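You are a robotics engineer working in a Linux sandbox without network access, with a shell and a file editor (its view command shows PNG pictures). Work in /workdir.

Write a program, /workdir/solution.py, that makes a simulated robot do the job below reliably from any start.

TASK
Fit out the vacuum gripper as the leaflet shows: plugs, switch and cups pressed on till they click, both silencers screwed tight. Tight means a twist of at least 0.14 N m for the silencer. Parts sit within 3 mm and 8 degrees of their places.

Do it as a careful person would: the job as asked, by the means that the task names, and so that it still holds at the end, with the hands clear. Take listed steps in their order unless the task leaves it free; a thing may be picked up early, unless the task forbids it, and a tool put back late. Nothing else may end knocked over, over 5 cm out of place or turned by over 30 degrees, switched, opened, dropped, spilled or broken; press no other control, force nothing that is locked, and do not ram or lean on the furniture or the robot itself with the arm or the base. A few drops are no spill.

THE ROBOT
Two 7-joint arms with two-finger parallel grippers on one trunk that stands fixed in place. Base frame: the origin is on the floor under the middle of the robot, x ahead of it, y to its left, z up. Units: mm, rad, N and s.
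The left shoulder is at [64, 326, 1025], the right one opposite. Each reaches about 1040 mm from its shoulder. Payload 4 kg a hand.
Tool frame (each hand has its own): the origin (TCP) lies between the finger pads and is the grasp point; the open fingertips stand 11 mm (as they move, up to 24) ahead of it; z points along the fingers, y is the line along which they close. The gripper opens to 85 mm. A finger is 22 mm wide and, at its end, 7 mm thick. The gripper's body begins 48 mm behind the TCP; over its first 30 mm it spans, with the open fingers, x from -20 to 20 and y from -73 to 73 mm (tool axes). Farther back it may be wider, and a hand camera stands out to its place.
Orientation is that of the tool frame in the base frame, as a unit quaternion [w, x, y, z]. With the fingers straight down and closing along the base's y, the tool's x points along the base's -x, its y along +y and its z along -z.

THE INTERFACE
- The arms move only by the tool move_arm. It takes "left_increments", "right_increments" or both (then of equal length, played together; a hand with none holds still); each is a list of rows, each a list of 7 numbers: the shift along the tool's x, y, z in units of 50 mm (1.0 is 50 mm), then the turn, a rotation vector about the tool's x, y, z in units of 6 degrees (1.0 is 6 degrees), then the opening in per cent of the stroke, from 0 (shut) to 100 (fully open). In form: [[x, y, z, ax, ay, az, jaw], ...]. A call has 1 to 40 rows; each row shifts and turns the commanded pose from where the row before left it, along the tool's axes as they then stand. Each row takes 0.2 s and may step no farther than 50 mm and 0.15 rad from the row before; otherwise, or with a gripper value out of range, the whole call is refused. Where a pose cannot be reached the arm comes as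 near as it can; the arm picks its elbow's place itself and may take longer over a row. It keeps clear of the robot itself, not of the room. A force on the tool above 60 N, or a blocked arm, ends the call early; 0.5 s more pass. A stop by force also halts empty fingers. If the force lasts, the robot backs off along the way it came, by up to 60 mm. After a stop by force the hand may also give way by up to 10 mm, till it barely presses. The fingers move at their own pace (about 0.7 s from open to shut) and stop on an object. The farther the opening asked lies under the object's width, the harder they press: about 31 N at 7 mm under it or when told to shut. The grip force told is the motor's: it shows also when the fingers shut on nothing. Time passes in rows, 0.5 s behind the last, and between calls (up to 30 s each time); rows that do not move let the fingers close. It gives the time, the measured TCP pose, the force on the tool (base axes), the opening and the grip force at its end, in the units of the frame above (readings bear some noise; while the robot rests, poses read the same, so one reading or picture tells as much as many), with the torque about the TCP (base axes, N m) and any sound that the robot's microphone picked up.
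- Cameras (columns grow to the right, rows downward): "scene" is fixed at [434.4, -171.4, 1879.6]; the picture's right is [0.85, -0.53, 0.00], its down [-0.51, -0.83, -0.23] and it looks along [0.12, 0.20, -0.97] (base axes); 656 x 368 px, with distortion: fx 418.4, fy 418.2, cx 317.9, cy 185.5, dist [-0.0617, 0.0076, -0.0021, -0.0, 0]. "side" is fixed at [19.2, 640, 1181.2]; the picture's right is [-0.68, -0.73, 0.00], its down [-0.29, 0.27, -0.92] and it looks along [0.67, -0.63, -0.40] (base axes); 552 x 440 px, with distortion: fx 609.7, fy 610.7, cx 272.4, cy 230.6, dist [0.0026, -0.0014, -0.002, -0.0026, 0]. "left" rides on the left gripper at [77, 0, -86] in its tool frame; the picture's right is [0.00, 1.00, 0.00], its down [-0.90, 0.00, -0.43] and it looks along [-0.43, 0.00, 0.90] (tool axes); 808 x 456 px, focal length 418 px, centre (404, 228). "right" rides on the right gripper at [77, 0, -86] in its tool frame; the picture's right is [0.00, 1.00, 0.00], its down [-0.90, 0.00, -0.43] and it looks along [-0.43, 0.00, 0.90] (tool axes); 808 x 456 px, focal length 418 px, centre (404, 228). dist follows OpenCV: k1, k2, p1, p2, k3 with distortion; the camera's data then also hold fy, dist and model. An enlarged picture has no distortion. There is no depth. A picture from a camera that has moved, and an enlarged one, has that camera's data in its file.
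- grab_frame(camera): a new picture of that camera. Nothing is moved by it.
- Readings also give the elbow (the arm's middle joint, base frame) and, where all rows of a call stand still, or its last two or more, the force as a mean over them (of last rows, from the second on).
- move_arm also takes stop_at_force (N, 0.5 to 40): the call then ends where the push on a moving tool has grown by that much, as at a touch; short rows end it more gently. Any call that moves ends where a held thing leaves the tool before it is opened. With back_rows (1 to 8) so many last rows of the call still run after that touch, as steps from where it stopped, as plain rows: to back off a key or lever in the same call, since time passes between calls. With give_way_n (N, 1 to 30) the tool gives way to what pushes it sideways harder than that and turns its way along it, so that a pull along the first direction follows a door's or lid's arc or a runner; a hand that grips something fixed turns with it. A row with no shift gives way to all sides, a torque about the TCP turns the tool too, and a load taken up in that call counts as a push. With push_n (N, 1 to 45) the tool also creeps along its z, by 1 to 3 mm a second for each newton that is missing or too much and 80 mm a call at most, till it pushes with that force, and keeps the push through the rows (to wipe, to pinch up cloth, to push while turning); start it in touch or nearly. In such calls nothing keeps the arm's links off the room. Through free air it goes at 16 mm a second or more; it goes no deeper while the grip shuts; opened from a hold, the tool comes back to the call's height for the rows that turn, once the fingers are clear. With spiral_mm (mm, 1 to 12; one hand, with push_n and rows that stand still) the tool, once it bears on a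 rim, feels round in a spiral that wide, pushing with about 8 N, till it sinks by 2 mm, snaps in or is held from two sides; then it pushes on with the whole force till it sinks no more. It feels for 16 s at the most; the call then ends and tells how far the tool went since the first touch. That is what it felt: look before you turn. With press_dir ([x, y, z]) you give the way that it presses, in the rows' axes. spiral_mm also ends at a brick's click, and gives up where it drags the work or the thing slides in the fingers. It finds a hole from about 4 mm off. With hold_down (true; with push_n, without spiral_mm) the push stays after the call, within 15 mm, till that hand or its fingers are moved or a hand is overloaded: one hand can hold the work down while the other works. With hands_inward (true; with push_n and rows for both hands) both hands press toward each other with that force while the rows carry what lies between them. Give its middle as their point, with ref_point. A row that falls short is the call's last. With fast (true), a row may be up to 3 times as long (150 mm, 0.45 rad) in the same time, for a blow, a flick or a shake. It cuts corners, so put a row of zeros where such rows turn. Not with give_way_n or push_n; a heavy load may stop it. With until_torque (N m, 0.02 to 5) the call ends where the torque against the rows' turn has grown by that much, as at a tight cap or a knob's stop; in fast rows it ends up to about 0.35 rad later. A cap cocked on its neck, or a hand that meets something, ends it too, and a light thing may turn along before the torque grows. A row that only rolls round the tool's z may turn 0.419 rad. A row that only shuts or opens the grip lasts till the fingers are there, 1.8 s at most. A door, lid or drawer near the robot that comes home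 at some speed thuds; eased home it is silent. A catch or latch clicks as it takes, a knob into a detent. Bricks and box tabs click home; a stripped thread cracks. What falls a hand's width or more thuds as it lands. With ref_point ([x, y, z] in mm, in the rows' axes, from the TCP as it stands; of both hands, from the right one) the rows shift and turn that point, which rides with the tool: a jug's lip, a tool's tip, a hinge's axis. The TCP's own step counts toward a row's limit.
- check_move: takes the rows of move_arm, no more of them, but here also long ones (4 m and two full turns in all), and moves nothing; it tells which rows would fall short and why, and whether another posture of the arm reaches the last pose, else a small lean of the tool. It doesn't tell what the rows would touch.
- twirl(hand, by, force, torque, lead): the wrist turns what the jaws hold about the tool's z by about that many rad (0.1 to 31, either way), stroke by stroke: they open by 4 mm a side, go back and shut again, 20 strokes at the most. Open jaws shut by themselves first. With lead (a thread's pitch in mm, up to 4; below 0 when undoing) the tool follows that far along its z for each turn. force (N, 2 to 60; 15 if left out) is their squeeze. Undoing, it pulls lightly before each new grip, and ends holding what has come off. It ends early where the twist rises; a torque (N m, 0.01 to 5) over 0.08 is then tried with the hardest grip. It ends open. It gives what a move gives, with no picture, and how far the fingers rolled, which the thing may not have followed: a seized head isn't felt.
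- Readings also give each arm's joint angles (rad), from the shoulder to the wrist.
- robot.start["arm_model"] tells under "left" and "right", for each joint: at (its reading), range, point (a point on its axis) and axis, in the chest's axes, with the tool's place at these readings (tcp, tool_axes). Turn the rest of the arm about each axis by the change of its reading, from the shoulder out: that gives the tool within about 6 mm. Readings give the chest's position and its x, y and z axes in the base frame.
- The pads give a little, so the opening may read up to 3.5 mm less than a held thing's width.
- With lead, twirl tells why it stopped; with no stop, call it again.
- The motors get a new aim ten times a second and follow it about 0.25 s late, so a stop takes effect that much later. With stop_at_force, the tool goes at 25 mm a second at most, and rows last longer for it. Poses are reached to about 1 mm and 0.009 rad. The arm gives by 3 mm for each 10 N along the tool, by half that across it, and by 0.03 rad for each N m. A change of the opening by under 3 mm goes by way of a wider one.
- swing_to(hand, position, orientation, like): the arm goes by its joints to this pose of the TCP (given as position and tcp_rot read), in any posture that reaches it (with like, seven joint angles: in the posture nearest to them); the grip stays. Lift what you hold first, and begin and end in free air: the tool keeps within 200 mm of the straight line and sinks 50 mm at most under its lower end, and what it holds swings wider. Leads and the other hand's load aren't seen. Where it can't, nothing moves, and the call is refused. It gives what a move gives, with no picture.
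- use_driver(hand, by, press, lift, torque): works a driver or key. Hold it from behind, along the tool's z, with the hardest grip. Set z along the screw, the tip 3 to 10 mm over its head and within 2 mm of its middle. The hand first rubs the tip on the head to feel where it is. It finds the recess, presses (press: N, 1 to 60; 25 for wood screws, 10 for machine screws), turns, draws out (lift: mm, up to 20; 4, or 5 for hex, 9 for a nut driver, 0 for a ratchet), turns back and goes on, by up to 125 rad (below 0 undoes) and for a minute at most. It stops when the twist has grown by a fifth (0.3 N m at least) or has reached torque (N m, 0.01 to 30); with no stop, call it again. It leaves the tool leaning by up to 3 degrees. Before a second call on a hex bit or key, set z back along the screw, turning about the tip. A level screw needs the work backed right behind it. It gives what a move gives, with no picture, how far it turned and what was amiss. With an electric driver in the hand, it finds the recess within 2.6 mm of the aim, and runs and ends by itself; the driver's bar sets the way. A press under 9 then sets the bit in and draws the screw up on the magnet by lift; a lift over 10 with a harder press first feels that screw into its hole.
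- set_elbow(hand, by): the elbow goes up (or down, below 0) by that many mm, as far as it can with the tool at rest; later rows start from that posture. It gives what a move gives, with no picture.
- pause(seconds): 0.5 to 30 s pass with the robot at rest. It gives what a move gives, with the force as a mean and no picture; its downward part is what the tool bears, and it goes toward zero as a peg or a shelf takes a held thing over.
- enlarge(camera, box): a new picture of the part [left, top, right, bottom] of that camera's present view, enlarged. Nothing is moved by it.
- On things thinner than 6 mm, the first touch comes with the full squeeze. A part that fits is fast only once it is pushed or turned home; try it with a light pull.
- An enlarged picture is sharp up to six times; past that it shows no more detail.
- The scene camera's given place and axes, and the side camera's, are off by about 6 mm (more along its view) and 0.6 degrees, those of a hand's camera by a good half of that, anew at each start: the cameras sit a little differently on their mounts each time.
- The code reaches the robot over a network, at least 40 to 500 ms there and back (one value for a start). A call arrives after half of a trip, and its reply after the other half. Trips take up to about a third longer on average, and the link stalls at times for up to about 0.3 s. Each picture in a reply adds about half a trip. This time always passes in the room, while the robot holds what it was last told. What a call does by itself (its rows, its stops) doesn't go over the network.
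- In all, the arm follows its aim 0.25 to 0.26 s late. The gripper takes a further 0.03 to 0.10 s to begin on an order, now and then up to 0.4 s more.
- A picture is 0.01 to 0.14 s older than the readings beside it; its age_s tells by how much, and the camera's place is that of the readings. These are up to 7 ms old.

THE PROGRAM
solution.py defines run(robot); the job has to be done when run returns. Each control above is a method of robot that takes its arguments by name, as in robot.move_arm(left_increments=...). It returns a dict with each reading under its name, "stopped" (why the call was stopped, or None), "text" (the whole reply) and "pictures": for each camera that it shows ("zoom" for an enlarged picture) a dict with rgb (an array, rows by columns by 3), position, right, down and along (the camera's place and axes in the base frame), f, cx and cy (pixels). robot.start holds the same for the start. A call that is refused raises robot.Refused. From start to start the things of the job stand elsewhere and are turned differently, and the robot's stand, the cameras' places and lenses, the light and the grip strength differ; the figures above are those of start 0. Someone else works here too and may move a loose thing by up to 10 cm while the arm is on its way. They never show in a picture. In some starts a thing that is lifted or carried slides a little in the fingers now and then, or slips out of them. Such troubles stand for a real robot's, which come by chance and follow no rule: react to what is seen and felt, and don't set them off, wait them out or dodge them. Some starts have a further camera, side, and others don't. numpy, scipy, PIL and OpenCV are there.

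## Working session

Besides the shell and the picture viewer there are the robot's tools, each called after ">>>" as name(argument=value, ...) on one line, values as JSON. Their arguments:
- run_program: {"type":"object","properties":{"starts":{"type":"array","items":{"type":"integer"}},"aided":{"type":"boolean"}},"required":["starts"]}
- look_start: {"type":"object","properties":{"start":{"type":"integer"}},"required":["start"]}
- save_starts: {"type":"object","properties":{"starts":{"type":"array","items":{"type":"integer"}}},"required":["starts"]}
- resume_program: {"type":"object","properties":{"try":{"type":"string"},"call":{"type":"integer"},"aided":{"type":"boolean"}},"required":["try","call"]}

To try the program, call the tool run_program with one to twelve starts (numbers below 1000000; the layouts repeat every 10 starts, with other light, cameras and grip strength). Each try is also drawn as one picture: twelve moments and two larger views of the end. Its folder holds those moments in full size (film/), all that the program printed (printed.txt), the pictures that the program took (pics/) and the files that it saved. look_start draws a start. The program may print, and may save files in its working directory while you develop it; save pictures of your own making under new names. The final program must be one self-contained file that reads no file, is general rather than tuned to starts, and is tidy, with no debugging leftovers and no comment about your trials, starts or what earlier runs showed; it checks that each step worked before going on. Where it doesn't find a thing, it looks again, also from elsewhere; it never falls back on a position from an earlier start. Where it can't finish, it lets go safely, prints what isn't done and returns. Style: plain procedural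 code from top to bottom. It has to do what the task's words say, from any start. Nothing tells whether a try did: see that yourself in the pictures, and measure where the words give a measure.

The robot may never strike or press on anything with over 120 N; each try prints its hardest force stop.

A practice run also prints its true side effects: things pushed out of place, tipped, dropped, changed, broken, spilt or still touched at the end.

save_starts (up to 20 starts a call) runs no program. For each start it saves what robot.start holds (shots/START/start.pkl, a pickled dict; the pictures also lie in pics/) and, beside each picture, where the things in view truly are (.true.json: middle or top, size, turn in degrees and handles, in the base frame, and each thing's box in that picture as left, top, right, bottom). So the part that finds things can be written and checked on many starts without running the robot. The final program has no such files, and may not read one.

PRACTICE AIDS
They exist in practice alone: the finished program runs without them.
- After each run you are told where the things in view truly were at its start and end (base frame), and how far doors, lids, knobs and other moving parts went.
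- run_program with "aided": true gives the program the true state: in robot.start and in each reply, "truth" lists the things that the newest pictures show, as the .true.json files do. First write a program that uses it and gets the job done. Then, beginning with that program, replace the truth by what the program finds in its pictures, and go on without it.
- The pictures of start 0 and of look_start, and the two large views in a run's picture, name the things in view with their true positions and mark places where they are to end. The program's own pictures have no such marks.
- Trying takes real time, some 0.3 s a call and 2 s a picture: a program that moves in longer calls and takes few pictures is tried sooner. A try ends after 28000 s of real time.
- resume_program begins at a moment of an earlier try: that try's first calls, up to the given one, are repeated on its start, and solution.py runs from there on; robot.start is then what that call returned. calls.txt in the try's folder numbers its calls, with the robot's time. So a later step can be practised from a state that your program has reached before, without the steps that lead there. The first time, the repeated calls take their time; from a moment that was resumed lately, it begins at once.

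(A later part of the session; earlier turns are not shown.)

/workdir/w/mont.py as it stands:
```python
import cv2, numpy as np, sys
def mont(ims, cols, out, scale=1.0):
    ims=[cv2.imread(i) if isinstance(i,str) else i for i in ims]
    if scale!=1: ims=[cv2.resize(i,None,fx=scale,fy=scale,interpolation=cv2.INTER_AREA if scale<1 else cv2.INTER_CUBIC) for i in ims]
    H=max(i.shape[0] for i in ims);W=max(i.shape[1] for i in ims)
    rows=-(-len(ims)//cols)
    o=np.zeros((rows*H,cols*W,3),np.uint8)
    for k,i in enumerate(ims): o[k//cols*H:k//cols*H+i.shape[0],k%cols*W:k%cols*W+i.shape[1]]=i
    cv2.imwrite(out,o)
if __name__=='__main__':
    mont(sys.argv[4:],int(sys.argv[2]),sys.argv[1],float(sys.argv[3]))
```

```bash
cd /workdir; cat src/h_work.py src/z_run.py src/dev_tail.py
```

```text
# ---------------------------------------------------------------- taking a part

def forget(thing):
    """A part isn't where it was thought to be: the table has to be looked over anew."""
    STATE["things"] = [other for other in STATE["things"] if other is not thing]
    STATE["stale"] = True
    if STATE["held"] is thing:
        STATE["held"] = None


def among_others(view, thing):
    """The view, knowing what else may hide this thing."""
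    others = [other for other in STATE["things"] if other is not thing and other is not STATE["held"]]
    furniture = [block(*limits) for limits in FURNITURE if TABLE < limits[5] < 300]
    near = [other for other in others if other["kind"] in PARTS and np.linalg.norm(other["p"] - thing["p"]) < 120]
    return behind(view, furniture + MODELS["body"]["solids"] + solids_of(near + [other for other in others if other["kind"] in NESTS]))


def neighbours_stay(view, thing):
    """Whether the other loose things round this one still stand where they were."""
    return all(stays(other, [among_others(view, other)]) for other in STATE["things"] if other is not thing and not other["mounted"]
               and np.linalg.norm(other["p"] - thing["p"]) < (180 if other["kind"] in PARTS else 400))


def turned_round(view, kind, p, R):
    """Whether this is a switch whose lettering shows at the other end of its display."""
    ends = np.array([(square_grid(3, 0.5) + [x, 0, 36]) @ R.T + p for x in (8, -8)])
    if kind != "switch" or R[:, 2] @ unit(view["c"] - ends.mean((0, 1))) < 0.25 or in_sight(view, ends).mean() < 0.9:
        return False
    lettered, blank = look_up(view["soft"], project(view, ends)).mean((1, 2))
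    return blank > lettered + 0.3


def found_again(view, thing, must_show):
    """Correct a loose part's pose from a view. False if it isn't there."""
    view, kind = among_others(view, thing), thing["kind"]
    if scores(kind, [view], thing["p"], thing["R"])[1][0] < 0.3 and not must_show:
        return True
    rough, shifts = shrunk(view, max(1, view["f"] / np.linalg.norm(view["c"] - thing["p"]) / 1.5)), square_grid(8, 1)
    trials = []
    for R in [thing["R"]] if len(headings(kind, thing["R"])) == 1 else [rot_z(a) @ thing["R"] for a in (0, 0.12, -0.12, 0.24, -0.24)]:
        p = middle_of(thing) - R @ MODELS[kind]["middle"]
        score = scores(kind, [rough], p, R, shifts)[0] - 0.005 * np.linalg.norm(shifts, axis=1)
        trials.append(dict(thing, p=p + shifts[score.argmax()], R=R, score=score.max()))
    seen = refined(max(trials, key=lambda trial: trial["score"]), [view], (6, 4, 3, 2))
    if seen["score"] < 0.25 or seen["sight"] < 0.2:
        STATE["missed"].append(thing)
        return False
    thing.update(p=seen["p"], R=seen["R"] @ rot_z(np.pi * turned_round(view, kind, seen["p"], seen["R"])))
    return True


def leave(hand, way):
    """Take the hand out along the part of this way that lies above it."""
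    STATE["aim"][hand] = (tool_pose(hand)[0], STATE["aim"][hand][1])
    return follow(hand, [pose for pose in way if pose[0][2] > tool_pose(hand)[0][2]], step=15)


def reach_for(plan):
    """Bring the open fingers round a part, looking at it twice on the way. True if they are there."""
    hand, thing, grip, access = plan["hand"], plan["thing"], plan["grip"], plan["pick"]
    way, spin, balls = access["way"], thing["R"].T @ access["part_axes"], hand_balls(access["opening"])
    outward = unit(way[0][0] - access["p"])
    height = (MODELS[thing["kind"]]["points"] @ thing["R"][2]).max() + thing["p"][2]
    lowest = moved_balls(balls, access["p"], access["R"])[:, 2].min()
    above = outward * min((height + 6 - lowest) / outward[2], np.linalg.norm(way[0][0] - access["p"]))
    for close in (False, True):
        view = take_view(hand, middle_of(thing), 110) if close else take_view(hand)
        if not (found_again(view, thing, close) and (close or STATE["fresh"] or neighbours_stay(view, thing))):
            STATE["doubts"].append(view)
            STATE["stale"] = True
            return False
        p, R = tool_for(thing["p"], thing["R"] @ spin, grip["hold"])
        if np.linalg.norm(rotvec(R @ access["R"].T)) > 0.6:
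            return False
        if np.linalg.norm(p - access["p"]) > 2.5 and clearance(hand, p, R, balls, obstacles(thing)) < LEAST_ROOM / 2:
            return False
        if not close and not follow(hand, way[-2::-1] + [(p + above, R)], stop_at_force=8):
            STATE["stale"] = True
            return False
    settle(hand, p + above, R, 0.8)
    move(hand, p, R, step=4, stop_at_force=8)
    STATE["stale"] = np.linalg.norm(tool_pose(hand)[0] - p) > 3
    return not STATE["stale"]


def pick(plan):
    """Take a part as planned, and lift it. True if the hand holds it."""
    hand, thing, grip, access = plan["hand"], plan["thing"], plan["grip"], plan["pick"]
    spin = thing["R"].T @ access["part_axes"]
    set_jaw(hand, access["opening"])
    if not travel(hand, *access["way"][-1]):
        STATE["stale"] = True
        return False
    if not reach_for(plan):
        leave(hand, access["way"])
        return False
    STATE.update(fresh=False, doubts=[])
    if abs(set_jaw(hand, 0) - grip["width"]) > 3.5:
        set_jaw(hand, access["opening"])
        leave(hand, access["way"])
        STATE["missed"].append(thing)
        forget(thing)
        return False
    p, R = tool_pose(hand)
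    pivot = rotvec(R.T @ thing["R"] @ spin @ grip["hold"][1].T)[1]
    thing.update(hold=((thing["p"] - p) @ R * [1, 0, 1], rot_y(pivot) @ grip["hold"][1]), width=grip["width"])
    STATE["held"] = thing
    leave(hand, [(at + p - access["p"], axes) for at, axes in access["way"]])
    return still_held(hand)


def still_held(hand):
    """Whether the part is still in the fingers; if not, the hand opens and rises."""
    if holding(hand):
        return True
    if STATE["held"]:
        forget(STATE["held"])
        p, R = tool_pose(hand)
        if p[0] < 280:
            leave(hand, [(np.r_[p[:2], CRUISE + 30], R)])
        set_jaw(hand, 40)
    return False


def held_pose(hand, hold):
    p, R = tool_pose(hand)
    return p + R @ hold[0], R @ hold[1]


def measure_hold(hand, view, height_known=False):
    """Find how the held part sits in the fingers.

    One picture doesn't tell how far off the part is. So it is taken either to sit
    aside at its known height, or to have slid straight down and pivoted.
    """
    held = STATE["held"]
    kind, pad, axes = held["kind"], np.array([0, 0, fingertip(held["width"]) - 8]), tool_pose(hand)[1]
    ways, rough = np.array([unit(np.cross(axes[2], [0, 1, 0])), [0, 1, 0], -axes[2]]), shrunk(view, 3)

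    def changed(x):
        return pad + rot_y(x[3]) @ (held["hold"][0] - pad) + x[:3] @ ways, rot_y(x[3]) @ held["hold"][1]

    def best_fit(slides, pivots, spread):
        trials, fits = [], []
        for pivot in pivots:
            values, sight = scores(kind, [rough], *held_pose(hand, changed(np.r_[0, 0, 0, pivot])), slides @ ways @ axes.T)
            values = values * np.sqrt(np.minimum(sight / 0.4, 1)) - 0.003 * np.linalg.norm(slides, axis=1) - 0.08 * abs(pivot)
            trials.append((values.max(), np.r_[slides[values.argmax()], pivot]))
        for _, x in sorted(trials, key=lambda trial: -trial[0])[:3]:
            x = fit_edges(MODELS[kind]["shape"], [view], lambda x: held_pose(hand, changed(x)), spread, (5, 4, 3, 2, 2), x)[0]
            fits.append((scores(kind, [view], *held_pose(hand, changed(x)))[0][0], x))
        return max(fits, key=lambda fit: fit[0])

    score, x = best_fit(np.outer(np.arange(-10, 10.1, 0.5), [1, 0, 0]), [0], [4, 0.1, 0.001, 1e-5])
    if not height_known:
        slid_score, slid = best_fit(np.outer(np.arange(-6, 22, 0.5), [0, 0, 1]), np.radians(np.arange(-60, 61, 4)), [0.001, 0.1, 8, 0.3])
        if slid_score > score + (0.1 if abs(x[0]) < 1.5 else -0.06):
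            score, x = slid_score, slid
    if score > 0.25:
        held["hold"] = changed(x)
    if turned_round(view, kind, *held_pose(hand, held["hold"])):
        held["hold"] = (held["hold"][0], held["hold"][1] @ rot_z(np.pi))


def body_shift(view, in_front):
    """How far the body seems to lie from its place in this view."""
    view = behind(view, solids_of(in_front + [thing for thing in STATE["things"] if thing["mounted"]]))
    x, _ = fit_edges(MODELS["body"]["shape"], [view], lambda x: (np.r_[x, 0], np.eye(3)), [1.5, 1.5], (9, 6, 4, 3, 2))
    return np.r_[x, 0]


def look_at_held(hand):
    return take_view(hand, held_pose(hand, STATE["held"]["hold"])[0] + 5 * UP, 100)


def bring(hand, goal, hover):
    """Carry the held part to that height over a pose, and see there how it sits. Gives the way of access and the view."""
    held = STATE["held"]
    for _ in range(3):
        turns = easiest_turns(hand, held["kind"], *goal, held["hold"])
        access = best_access(hand, held["kind"], goal[0], turns, held, obstacles())
        if not access or not travel(hand, *access["way"][-1]) or not still_held(hand):
            break
        outward = unit(access["way"][0][0] - access["p"])
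        follow(hand, access["way"][-2::-1] + [(access["p"] + outward * hover / outward[2], access["R"])], stop_at_force=5)
        if not still_held(hand):
            break
        view = look_at_held(hand)
        measure_hold(hand, view)
        p, R = tool_for(goal[0], access["part_axes"], held["hold"])
        if np.linalg.norm(p - access["p"]) < 3 and np.linalg.norm(rotvec(R @ access["R"].T)) < 0.07:
            return dict(access, p=p, R=R), view
        leave(hand, access["way"])
    still_held(hand)
    return None, None


# ---------------------------------------------------------------- putting a part down or in

def ease_off(hand):
    """Give way till the tool bears next to nothing."""
    for _ in range(4):
        push = force(hand)
        if np.linalg.norm(push) < 2.5:
            break
        nudge(hand, push / [8, 8, 3.5])


def let_go(hand, opening):
    ease_off(hand)
    set_jaw(hand, opening)
    STATE["held"] = None


def set_down(hand, goals):
    """Set the held part down on the table, in the first of these poses that the hand can reach."""
    thing = STATE["held"]
    for goal in goals:
        access, _ = bring(hand, goal, 20)
        if not STATE["held"]:
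            return
        if access:
            if move(hand, access["p"] + 4 * UP, access["R"], step=4, stop_at_force=4):
                move(hand, access["p"] - 8 * UP, step=0.8, stop_at_force=2.5)
            if still_held(hand):
                p, R = held_pose(hand, thing["hold"])
                let_go(hand, access["opening"])
                thing.update(p=np.r_[p[:2], goal[0][2]], R=access["part_axes"])
                leave(hand, access["way"])
            return
    spot, bearing = free_spots(thing, 560, 1)[0]
    if travel(hand, spot + 150 * UP, tool_axes(bearing, 0)):
        move(hand, spot, step=4, stop_at_force=4)
    let_go(hand, thing["width"] + 14)
    nudge(hand, UP * max(0, CRUISE + 30 - tool_pose(hand)[0][2]))
    forget(thing)


def clicked():
    """Whether the last click heard was that of a part going home."""
    clicks = [sound for sound in STATE["sounds"] if "snap" in sound or "click" in sound or "pop" in sound]
    return bool(clicks) and "pop" not in clicks[-1]


def press_down(hand, p, depth, most):
    """Press the held part down its seat in small steps, giving way sideways. Gives the tool's height over p."""
    free = 0
    for _ in range(45):
        push, height = force(hand), tool_pose(hand)[0][2] - p[2]
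        entered = height < depth - min(5, depth / 2)
        if clicked() or not holding(hand) or height < -8 or push[2] > (most if entered else min(most, 9)):
            break
        free = free + 1 if np.linalg.norm(push) < 2.5 else 0
        if free > 2 and height > 4:
            nudge(hand, -height * UP, step=1.5, stop_at_force=4)
            free = 0
        else:
            nudge(hand, np.r_[push[:2] / 10 * (np.linalg.norm(push[:2]) > 2), -1.2])
    return tool_pose(hand)[0][2] - p[2]


def press_home(hand, p, R, depth):
    """Lower the held part into its seat, which is that deep, till the tool is at p.

    Gives whether it went home, and the tool's height over p at the end.
    """
    part = PARTS[STATE["held"]["kind"]]
    STATE["sounds"] = []
    if move(hand, p + (depth + 3) * UP, R, step=3, stop_at_force=5):
        settle(hand, p + (depth + 3) * UP, R, 0.4)
        move(hand, p, step=1.5, stop_at_force=4)
    height = press_down(hand, p, depth, part["press"])
    if holding(hand) and not clicked() and abs(height - depth) < 3:
        ease_off(hand)
        play(hand, [row(hand)] * 2, push_n=8, spiral_mm=4, press_dir=(-R[2]).tolist())
        STATE["aim"][hand] = (tool_pose(hand)[0], R)
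        height = press_down(hand, p, depth, part["press"])
    return clicked() if part["clicks"] else holding(hand) and height < min(5, depth / 2), height


def height_in_seat(hand, kind, seat, depth):
    """How high over its seat a part of this kind is seen to sit there; None if there is none."""
    thing = new_thing(kind, seat, np.eye(3))
    view = take_view(hand, seat + 20 * UP, 120)
    rises = np.arange(-9, depth + 3, 0.5)
    shift = body_shift(view, [thing])
    beside = [other for other in STATE["things"] if other["mounted"] and np.linalg.norm((other["p"] - seat)[:2]) > 1]
    view = behind(view, MODELS["body"]["solids"] + solids_of(beside))
    score, _ = scores(kind, [view], seat + shift, np.eye(3), np.outer(rises, UP))
    return rises[score.argmax()] if score.max() > 0.3 else None


def seat_held(hand, seat, depth):
    """Get the held part into its seat, correcting its hold by what it meets. Gives the way of access, and whether it is home."""
    thing = STATE["held"]
    hover = depth + PARTS[thing["kind"]].get("hover", 12)
    access, view = bring(hand, (seat, np.eye(3)), hover)
    for _ in range(3 if access else 0):
        p, R = held_pose(hand, thing["hold"])
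        p, R = tool_for(seat + body_shift(view, [dict(thing, p=p, R=R)]), access["part_axes"], thing["hold"])
        home, height = press_home(hand, p, R, depth)
        if home or not holding(hand):
            return access, home
        ease_off(hand)
        if not move(hand, p + (max(height, depth) + hover - depth) * UP, R, step=2, stop_at_force=10) and height < 5:
            return access, holding(hand)
        if not holding(hand):
            break
        if 3 < abs(height - depth) < 15 and height > -3:
            thing["hold"] = (thing["hold"][0] - (height - depth) * R[2], thing["hold"][1])
        view = look_at_held(hand)
        measure_hold(hand, view, height_known=True)
    return access, False


def mount(hand, seat, depth):
    """Put the held part in its seat, let go, and look at it. True if it is there."""
    thing = STATE["held"]
    kind = thing["kind"]
    access, home = seat_held(hand, seat, depth)
    if not access:
        return False
    if not home and holding(hand):
        leave(hand, access["way"])
        return False
    let_go(hand, access["opening"])
    STATE["things"] = [other for other in STATE["things"] if other is not thing]
    nudge(hand, 30 * UP, step=8)
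    rise = height_in_seat(hand, kind, seat, depth)
    leave(hand, access["way"])
    thing["mounted"] = home and (rise is None or rise < 4) if PARTS[kind]["clicks"] else rise is not None and rise < 2.6
    if thing["mounted"] or rise is not None:
        thing.update(p=seat + (0 if thing["mounted"] else rise) * UP, R=np.eye(3))
        STATE["things"].append(thing)
    else:
        STATE["stale"] = True
    return thing["mounted"]


def fit_part(kind, seat, depth):
    """Get a part of this kind into its seat. Gives it, or None."""
    for _ in range(12):
        if STATE["stale"]:
            survey(STATE["doubts"])
            STATE.update(stale=False, fresh=True)
        plan = plan_step(kind, seat)
        if not plan:
            if STATE["fresh"]:
                return None
            STATE["stale"] = True
        elif pick(plan):
            thing, hand = plan["thing"], plan["hand"]
            if plan["to_seat"] and mount(hand, seat, depth):
                return thing
            if STATE["held"]:
                set_down(hand, itertools.chain([] if plan["to_seat"] else [plan["goal"]], upright_goals(thing)))
    return None


# ---------------------------------------------------------------- screwing

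def twist(hand, centre):
    """The torque against a clockwise turn about the upright through centre."""
    torque = STATE["frame"][hand][1].T @ reading(hand, "wrist_torque")
    return (torque + np.cross(tool_pose(hand)[0] - centre, force(hand)) / 1000)[2]


def turn_about(hand, centre, angle, lead=0.0, **options):
    """Turn the hand about the upright through centre, rising by lead for each full turn. True if nothing stopped it."""
    p, R = STATE["aim"][hand]
    rows = []
    for a in np.linspace(0, angle, 1 + int(np.ceil(abs(angle) / 0.135)))[1:]:
        rows += rows_to(hand, centre + rot_z(a) @ (p - centre) + UP * lead * a / (2 * np.pi), rot_z(a) @ R)
    return play(hand, rows + [row(hand)], **options)


def turn_till_tight(plan, centre):
    """Turn the silencer at centre stroke by stroke, and in small steps once the twist rises. True if it got tight."""
    hand, grip = plan["hand"], plan["grip"]
    turned, small_steps, firm_steps = 0.0, 0, 0
    for _ in range(30):
        p, R = tool_for(centre - UP * min(THREAD, PITCH * turned / (2 * np.pi)), rot_z(plan["first"]), grip["hold"])
        if turned > 45 or not move(hand, p, R, step=4, stop_at_force=10):
            return False
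        settle(hand, p, R, 1.0)
        if abs(set_jaw(hand, 0) - grip["width"]) > 3.5:
            return False
        angle = 0.0
        for _ in range(60):
            if small_steps:
                small_steps -= 1
                turn_about(hand, centre, -0.035)
            elif not turn_about(hand, centre, angle - plan["sweep"], PITCH, until_torque=0.11):
                small_steps = 24
            load = twist(hand, centre)
            firm_steps += load > FIRM
            if load > TIGHT or firm_steps > 8:
                return True
            small_steps = max(small_steps, 8 * (load > 0.1))
            angle = (0.5 - rotvec(STATE["aim"][hand][1] @ R.T)[2]) % (2 * np.pi) - 0.5
            if angle > plan["sweep"] - 0.05:
                break
        turned += angle
        set_jaw(hand, grip["width"] + 10)
        turn_about(hand, centre, angle)
    return False


def screw_tight(thing):
    """Screw a silencer down. True if it is tight, and is seen to have sunk by its thread."""
    plan = plan_strokes(thing)
    if not plan:
        return False
    hand, seat = plan["hand"], thing["p"]
    set_jaw(hand, plan["grip"]["width"] + 10)
    if not travel(hand, *plan["way"][-1]):
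        return False
    p, R = tool_for(seat, rot_z(plan["first"]), plan["grip"]["hold"])
    move(hand, p + 25 * UP, R, stop_at_force=8)
    tight = turn_till_tight(plan, seat + body_shift(take_view(hand, seat + 20 * UP, 120), []))
    set_jaw(hand, plan["grip"]["width"] + 10)
    p, R = tool_pose(hand)
    leave(hand, [(p + 30 * UP, R)])
    rise = height_in_seat(hand, "silencer", seat, 3)
    leave(hand, [(np.r_[p[:2], plan["way"][-1][0][2]], R)])
    thing["p"] = seat - THREAD * UP
    return tight and (rise is None or rise < -THREAD / 2)


# ---------------------------------------------------------------- the job

def prepare(robot):
    STATE.update(robot=robot, readings=dict(robot.start), sounds=[], things=[], doubts=[], missed=[], busy=None, held=None, hands=[],
                 stale=False, fresh=True, aim={}, frame={}, jaw=dict.fromkeys(HANDS, 85.0), mount=dict.fromkeys(HANDS, np.zeros(6)))
    for hand in HANDS:
        set_frame(hand, np.zeros(3), np.eye(3))
        p, R = tool_pose(hand)
        move(hand, p + UP * max(0, 1120 - p[2]))
    for hand in HANDS + HANDS:
        if np.linalg.norm(tool_pose(hand)[0] - rest_pose(hand)[0]) > 10:
            swing(hand, *rest_pose(hand))


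def work(steps):
    """Take the steps in order, striking each off when it is done."""
    while steps:
        kind, seat, mouth = steps[0]
        thing = fit_part(kind, np.array(seat, float), mouth - seat[2])
        if not thing or kind == "silencer" and not screw_tight(thing):
            return
        steps.pop(0)


def run(robot):
    prepare(robot)
    views, steps = find_body(), list(STEPS)
    if views:
        survey(views, refit=True)
        work(steps)
    if STATE["busy"]:
        park(STATE["busy"])
    print("Not done: " + ", ".join(step[0] for step in steps) if steps else "Done.")


# ================= DEV ONLY =================
import pickle, time, traceback
np.set_printoptions(precision=2, suppress=True, linewidth=200)
DEVLOG = []
TRACE = []
def tr(*a):
    TRACE.append(' '.join(str(x) for x in a).replace('np.float64', ''))
def note(*a):
    tr('>>', *a)
def short(R): return 'y%.0f l%.0f' % (np.degrees(np.arctan2(R[0, 1], -R[1, 1])), np.degrees(np.arcsin(np.clip(R[2, 0], -1, 1))))
_call = call
CAP = [2900]
class Capped(BaseException): pass
def call(control, **kw):
    if STATE['readings']['t'] - STATE['robot'].start['t'] + 0.3 * STATE.get('n', 0) * (STATE['robot'].start['t'] == 0) > CAP[0]: raise Capped('time cap')
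    try:
        r = _call(control, **kw)
    except Exception as e:
        tr('  !!', control, 'refused', str(e)[:300]); raise
    STATE['n'] = STATE.get('n', 0) + 1
    if control in ('move_arm', 'swing_to', 'twirl', 'set_elbow'):
        h = kw.get('hand') or ('left' if 'left_increments' in kw else 'right')
        p, R = tool_pose(h); A = STATE['frame'][h][1]
        o = {k: v for k, v in kw.items() if 'increments' not in k and k not in ('hand', 'position', 'orientation', 'like', 'press_dir')}
        e = {k: (v[:110] if isinstance(v, str) else v) for k, v in r.items() if v is not None and not k.startswith(('left_', 'right_', 'chest', 'text', 'pictures', 'truth', 'stopped in', 'stops so')) and 'allow' not in k and k != 't'}
        if 'stopped' in e: e['stopped'] = e['stopped'].replace('stopped in ', '').replace('the force on the tool changed by as much as was asked', 'TOUCH').split('; the comm')[0]
        extra = ' dq %s' % np.round(np.array(r[h + '_joint angles']) - kw['like'], 2) if control == 'swing_to' else ' F %s T %s' % (np.round(A.T @ r[h + '_ft_force'], 1), np.round(A.T @ r[h + '_wrist_torque'], 2))
        tr('  #%d t%.1f %s %s' % (STATE['n'], r['t'], control[:2], h[0]), np.round(p, 1), short(R), 'op', r[h + '_opening'], 'g%.0f' % r[h + '_finger_force'], extra, o or '', e or '')
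    elif r.get('heard'): tr('  heard', r['heard'])
    return r
_make_view = make_view
def make_view(picture, hand=None):
    v = _make_view(picture, hand)
    v['id'] = len(DEVLOG)
    tr('  view', v['id'], 'call', STATE.get('n'))
    DEVLOG.append(dict(picture={**picture, 'rgb': cv2.imencode('.jpg', picture['rgb'], [cv2.IMWRITE_JPEG_QUALITY, 97, cv2.IMWRITE_JPEG_SAMPLING_FACTOR, cv2.IMWRITE_JPEG_SAMPLING_FACTOR_444])[1]}, hand=hand, n=STATE.get('n'), frame=dict(STATE['frame']), mount=dict(STATE['mount']),
                       readings={k: x for k, x in STATE['readings'].items() if k.startswith(('left_', 'right_')) or k in ('t', 'truth')},
                       things=[dict(t) for t in STATE['things']], held=STATE['held'] and dict(STATE['held']), busy=STATE['busy'], hands=list(STATE['hands'])))
    return v
def true_near(kind, p, hand):
    o, A = STATE['frame'][hand]; best = None
    for t in STATE['readings'].get('truth') or []:
        if kind in t['name'] and 'centre' in t:
            c = A.T @ (np.array(t['centre']) - o)
            if best is None or np.linalg.norm(c - p) < np.linalg.norm(best[0] - p): best = (c, t.get('tilt'))
    return '' if best is None else 'TRUE-EST %s tilt %s' % (np.round(best[0] - p, 1), best[1])
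def wrap(name, after):
    f = globals()[name]
    def g(*a, **k):
        before = STATE.get('held') and dict(STATE['held'])
        r = f(*a, **k)
        try: after(r, before, *a, **k)
        except Exception: tr(traceback.format_exc())
        return r
    globals()[name] = g
_fit_edges = fit_edges
def fit_edges(shape, views, arrange, spread, reaches, x=None):
    x, met = _fit_edges(shape, views, arrange, spread, reaches, x)
    STATE['met'] = met
    if len(spread) == 10: tr('  calib', len(views), x, 'met %.2f' % met)
    return x, met
_refined = refined
def refined(*a, **k):
    STATE['last'] = _refined(*a, **k); return STATE['last']
_scores = scores
def scores(*a, **k):
    STATE['lastscores'] = _scores(*a, **k); return STATE['lastscores']
wrap('spot_body', lambda r, b, v: tr('  spot', r[0], r[1]))
wrap('find_things', lambda r, b, v: note('things', len(v), 'views; missing', {k: missing(k) for k in PARTS if missing(k)}, ' '.join('%s%s%s:%.2f' % (t['kind'][:3], t['p'][:2].round().astype(int), '' if t['R'][2, 2] > .9 else 'L', merit(t)) for t in STATE['things'] if not t['mounted'])))
wrap('plan_step', lambda r, b, kind, seat: note('PLAN call', STATE['n'], kind, seat, r and (r['thing']['kind'], r['thing']['p'].round(), r['hand'], r['grip']['family'], r['grip']['hold'][0].round(1), 'c%.1f' % r['cost'], 'seat' if r['to_seat'] else 'STAGE %s' % r['goal'][0].round())))
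wrap('found_again', lambda r, b, v, t, c: note('found', r, t['kind'], t['p'].round(1), 'score %.2f sight %.2f' % (STATE['last']['score'], STATE['last']['sight']), true_near(t['kind'], middle_of(t), v['hand'])))
wrap('neighbours_stay', lambda r, b, v, t: r or note('NEIGHBOUR MOVED', STATE['lastscores'][0].max(), STATE['lastscores'][1].mean()))
def _mh(r, b, hand, v, **k):
    t = STATE['held']; p, R = held_pose(hand, t['hold']); p0, R0 = held_pose(hand, b['hold'])
    note('hold score %.2f' % _scores(t['kind'], [v], p, R)[0][0], k or '', 'before', true_near(t['kind'], p0 + R0 @ MODELS[t['kind']]['middle'], hand), 'd', (t['hold'][0] - b['hold'][0]).round(1), 'turn', np.degrees(rotvec(t['hold'][1] @ b['hold'][1].T)).round(1), true_near(t['kind'], p + R @ MODELS[t['kind']]['middle'], hand))
wrap('measure_hold', _mh)
wrap('body_shift', lambda r, b, *a: note('shift', r[:2], 'met %.2f' % STATE['met']))
wrap('press_home', lambda r, b, hand, p, R, depth: note('home', r[0], 'depth', depth, 'off', (tool_pose(hand)[0] - p).round(1), STATE['sounds']))
wrap('height_in_seat', lambda r, b, hand, kind, seat, d: note('rise', r, 'score %.2f' % STATE['lastscores'][0].max(), true_near(kind, seat + MODELS[kind]['middle'], hand)))
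wrap('twist', lambda r, b, *a: tr('     twist %.3f' % r))
wrap('plan_strokes', lambda r, b, t: note('STROKES call', STATE['n'], r and (r['hand'], r['grip']['family'], r['grip']['hold'][0].round(1), r['sweep'])))
wrap('screw_tight', lambda r, b, t: note('SCREWED', r, t['p']))
wrap('forget', lambda r, b, t: note('FORGET', t['kind']))
wrap('pick', lambda r, b, p: r or note('PICK FAILED'))
wrap('travel', lambda r, b, *a: r or note('TRAVEL FAILED'))
def snapshot():
    STATE['snaps'].append((STATE['n'], pickle.dumps({k: v for k, v in STATE.items() if k not in ('robot', 'snaps', 'doubts', 'readings', 'last', 'lastscores')})))
_fit_part = fit_part
def fit_part(*a):
    snapshot(); return _fit_part(*a)
_screw = screw_tight
def screw_tight(*a):
    snapshot(); return _screw(*a)
_run = run
def run(robot):
    t0 = time.process_time()
    STATE['snaps'] = []
    try:
        _run(robot)
    except (Exception, Capped):
        print(traceback.format_exc()[-1500:]); tr(traceback.format_exc())
    finally:
        print('cpu %.0f calls %d views %d t %.0f' % (time.process_time() - t0, STATE.get('n', 0), len(DEVLOG), STATE['readings']['t']), {k: sum(k in x for x in TRACE) for k in ('PLAN call', 'STAGE', 'FORGET', 'FAILED', 'NEIGHBOUR', '>> things', 'spiral_mm', 'home False') if any(k in x for x in TRACE)})
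        open('trace.txt', 'w').write('\n'.join(TRACE) + '\n')
        pickle.dump(dict(log=DEVLOG, frame=STATE['frame'], mount=STATE['mount'], snaps=STATE['snaps']), open('log.pkl', 'wb'))
```

```bash
cd /workdir; ls runs | tail -30; ls runs/019* | head -40; cat w/key.sh; cat w/data.py; cat w/h6.py; cat w/mkresume.py
```

```text
010_start7
011_start0
011_start1
011_start2
011_start3
011_start4
011_start5
011_start6
011_start7
011_start8
011_start9
012_start2
012_start7
013_start2
015_start2
016_start7
017_start7
018_start7
019_start100
019_start101
019_start102
019_start103
019_start104
019_start105
019_start106
019_start107
019_start108
019_start109
019_start110
019_start115
runs/019_start100:
calls.txt
film
film.png
log.pkl
pics
printed.txt
solution.py
trace.txt

runs/019_start101:
calls.txt
film
film.png
log.pkl
pics
printed.txt
solution.py
trace.txt

runs/019_start102:
calls.txt
film
film.png
pics
printed.txt
solution.py

runs/019_start103:
calls.txt
film
film.png
log.pkl
pics
printed.txt
solution.py
trace.txt

runs/019_start104:
pics
#!/bin/bash
# key events of a run, compact
grep -n '>>\|Error\|refused' /workdir/runs/$1/trace.txt | grep -v 'found True\|>> shift' | sed 's/array//g; s/TRUE-EST/T/g; s/  */ /g; s/\[ /[/g; s/hold score/hold/; s/>> //' | cut -c1-${2:-170}
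import sys; sys.path.insert(0,'/workdir/w')
import sol
from sol import *
import pickle,time,os
from mont import mont
np.set_printoptions(precision=2, suppress=True, linewidth=200)
def load(run, frame=None, mount=None, which=None):
    d=pickle.load(open(f'/workdir/runs/{run}/log.pkl','rb'))
    STATE.update(frame=frame or d['frame'], mount=mount or d['mount'], things=[], missed=[], held=None, busy=None, jaw=dict.fromkeys(HANDS,85.))
    views=[]
    for k,e in enumerate(d['log']):
        if which is not None and k not in which: views.append(None); continue
        STATE['readings']=e['readings']
        v=make_view({**e['picture'],'rgb':cv2.imdecode(e['picture']['rgb'],1)},e['hand']); v['entry']=e; v['id']=k
        if not e['hand']: place_camera(v,STATE['frame']['right'],np.zeros(6))
        views.append(v)
    return d,views
def bgr(v): return np.ascontiguousarray(v['rgb'][...,::-1])
def overlay(v,items,scale=1,im=None):
    im=cv2.resize(bgr(v),None,fx=scale,fy=scale,interpolation=cv2.INTER_CUBIC) if im is None else im
    for shape,p,R,*c in items:
        pts,_=whole_outline(v,shape,p,R)
        for q in (project(v,pts@R.T+p)+.5)*scale-.5:
            if abs(q).max()<1e4: cv2.circle(im,tuple(int(round(a)) for a in q),0 if scale<2 else 1,c[0] if c else (0,255,255),-1)
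    return im
def rectify(v,x0,x1,y0,y1,z,s):
    X,Y=np.meshgrid(np.arange(x0,x1,1/s),np.arange(y1,y0,-1/s))
    return cv2.remap(bgr(v),project(v,np.dstack([X,Y,np.full_like(X,z)])).astype(np.float32),None,cv2.INTER_CUBIC)
def load11(i):
    fr,mo=pickle.load(open('/workdir/w/cal011.pkl','rb'))[i]
    if i not in (0,2,3): fr['left']=fr['right']
    return load(f'011_start{i}',fr,mo)
def grid(im,x0,x1,y0,y1,s,step):
    for x in range(int(np.ceil(x0/step))*step,int(x1),step):
        cv2.line(im,(int((x-x0)*s),0),(int((x-x0)*s),8),(0,0,255),1); cv2.putText(im,str(x),(int((x-x0)*s)+2,18),0,.35,(0,0,255))
    for y in range(int(np.ceil(y0/step))*step,int(y1),step):
        cv2.line(im,(0,int((y1-y)*s)),(8,int((y1-y)*s)),(0,0,255),1); cv2.putText(im,str(y),(10,int((y1-y)*s)+4),0,.35,(0,0,255))
    return im
def ray(v,px): return unit(v['C']@np.r_[(np.array(px)-v['centre'])/v['f'],1])
def tri(lines):
    A=sum(np.eye(3)-np.outer(d,d) for c,d in lines); b=sum((np.eye(3)-np.outer(d,d))@c for c,d in lines)
    P=np.linalg.solve(A,b); return P,max(np.linalg.norm(np.cross(P-c,d)) for c,d in lines)
NAMES={'plug':'plug','switch':'switch','pin':'pin','cartridge':'cartridge','silencer':'silencer','sleeve':'sleeve','cup':'cup'}
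def truth(d,which=None):
    o,A=STATE['frame']['right']; out=[]
    for e in (d['log'] if which is None else [d['log'][k] for k in which]):
        for t in e['readings'].get('truth',[]):
            k=[n for n in NAMES if n in t['name']]
            if not k or 'centre' not in t: continue
            c=A.T@(np.array(t['centre'])-o)
            if not any(u['kind']==k[0] and np.linalg.norm(u['c']-c)<5 for u in out): out.append(dict(kind=k[0],c=c,tilt=t.get('tilt'),foot=t['foot_top_z'][0]-790,yaw=t['yaw']))
    return out
def LOG(run): return pickle.load(open(f'/workdir/runs/{run}/log.pkl','rb'))
def at_view(d,k):
    e=d['log'][k]
    STATE.update(frame=e['frame'],mount=e['mount'],readings=e['readings'],things=[dict(t) for t in e['things']],held=None,missed=[],busy=e['busy'],hands=e['hands'],jaw=dict.fromkeys(HANDS,85.),fresh=False)
    if e['held']:
        STATE['held']=[t for t in STATE['things'] if t['kind']==e['held']['kind'] and np.allclose(t['p'],e['held']['p'])][0]
    v=make_view({**e['picture'],'rgb':cv2.imdecode(e['picture']['rgb'],1)},e['hand']); v['entry']=e; v['id']=k
    return v
def crop(im,v,P,half,scale=1):
    c=((project(v,P[None])[0]+.5)*scale).astype(int); h=int(half*scale)
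    im=cv2.copyMakeBorder(im,h,h,h,h,cv2.BORDER_CONSTANT); c=np.clip(c,0,[im.shape[1]-2*h,im.shape[0]-2*h])
    return im[c[1]:c[1]+2*h,c[0]:c[0]+2*h]
def first_holds(d):
    return [k for k,e in enumerate(d['log']) if e['held'] and not d['log'][k-1]['held']]
from data import *
d=LOG('012_start7')
STATE['missed']=[]
def true_c(kind,p,hand):
    o,A=STATE['frame'][hand]; best=None
    for t in STATE['readings'].get('truth') or []:
        if kind in t['name'] and 'centre' in t:
            c=A.T@(np.array(t['centre'])-o)-[0.1,-0.8,-0.3]
            if best is None or np.linalg.norm(c-p)<np.linalg.norm(best-p): best=c
    return best
for k in first_holds(d):
    v=at_view(d,k); h=STATE['held']; hand=v['hand']; h0=h['hold']; m=MODELS[h['kind']]['middle']
    p,R=held_pose(hand,h0); tc=true_c(h['kind'],p+R@m,hand); tR=tool_pose(hand)[1]
    if tc is None: tc=p+R@m
    out=[]
    t0=time.time()
    for dz,dx,piv in ((0,0,0),(5,0,0),(0,3,0),(3,0,10),(0,0,-6)):
        pad=np.array([0,0,fingertip(h['width'])-8])
        h['hold']=(pad+rot_y(-np.radians(piv))@(h0[0]-pad)-[dx,0,dz], rot_y(-np.radians(piv))@h0[1])
        measure_hold(hand,v)
        p,R=held_pose(hand,h['hold'])
        out.append('%s %4.1f'%(np.round((p+R@m-tc)@tR,1), np.degrees(rotvec(h['hold'][1]@h0[1].T)[1])))
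    p,R=held_pose(hand,h0)
    print(k,h['kind'][:4],np.round((p+R@m-tc)@tR,1),'|',' | '.join(out),'%.1fs'%((time.time()-t0)/5))
# usage: mkresume.py run n [body.py]  -> w/exp.py
import sys,pickle,base64,zlib
run,n=sys.argv[1],int(sys.argv[2])
d=pickle.load(open(f'/workdir/runs/{run}/log.pkl','rb'))
s=[b for k,b in d['snaps'] if k==n][-1]
body=open(sys.argv[3]).read() if len(sys.argv)>3 else '''
def _run(robot):
    restore(robot)
    work(list(STEPS[sum(t['mounted'] for t in STATE['things']):]))
'''
open('/workdir/w/exp.py','w').write('''
def restore(robot):
    import base64, zlib
    STATE.update(missed=[], doubts=[])
    STATE.update(pickle.loads(zlib.decompress(base64.b64decode(%r))))
    STATE.update(robot=robot, readings=dict(robot.start))
'''%base64.b64encode(zlib.compress(s))+body)
```

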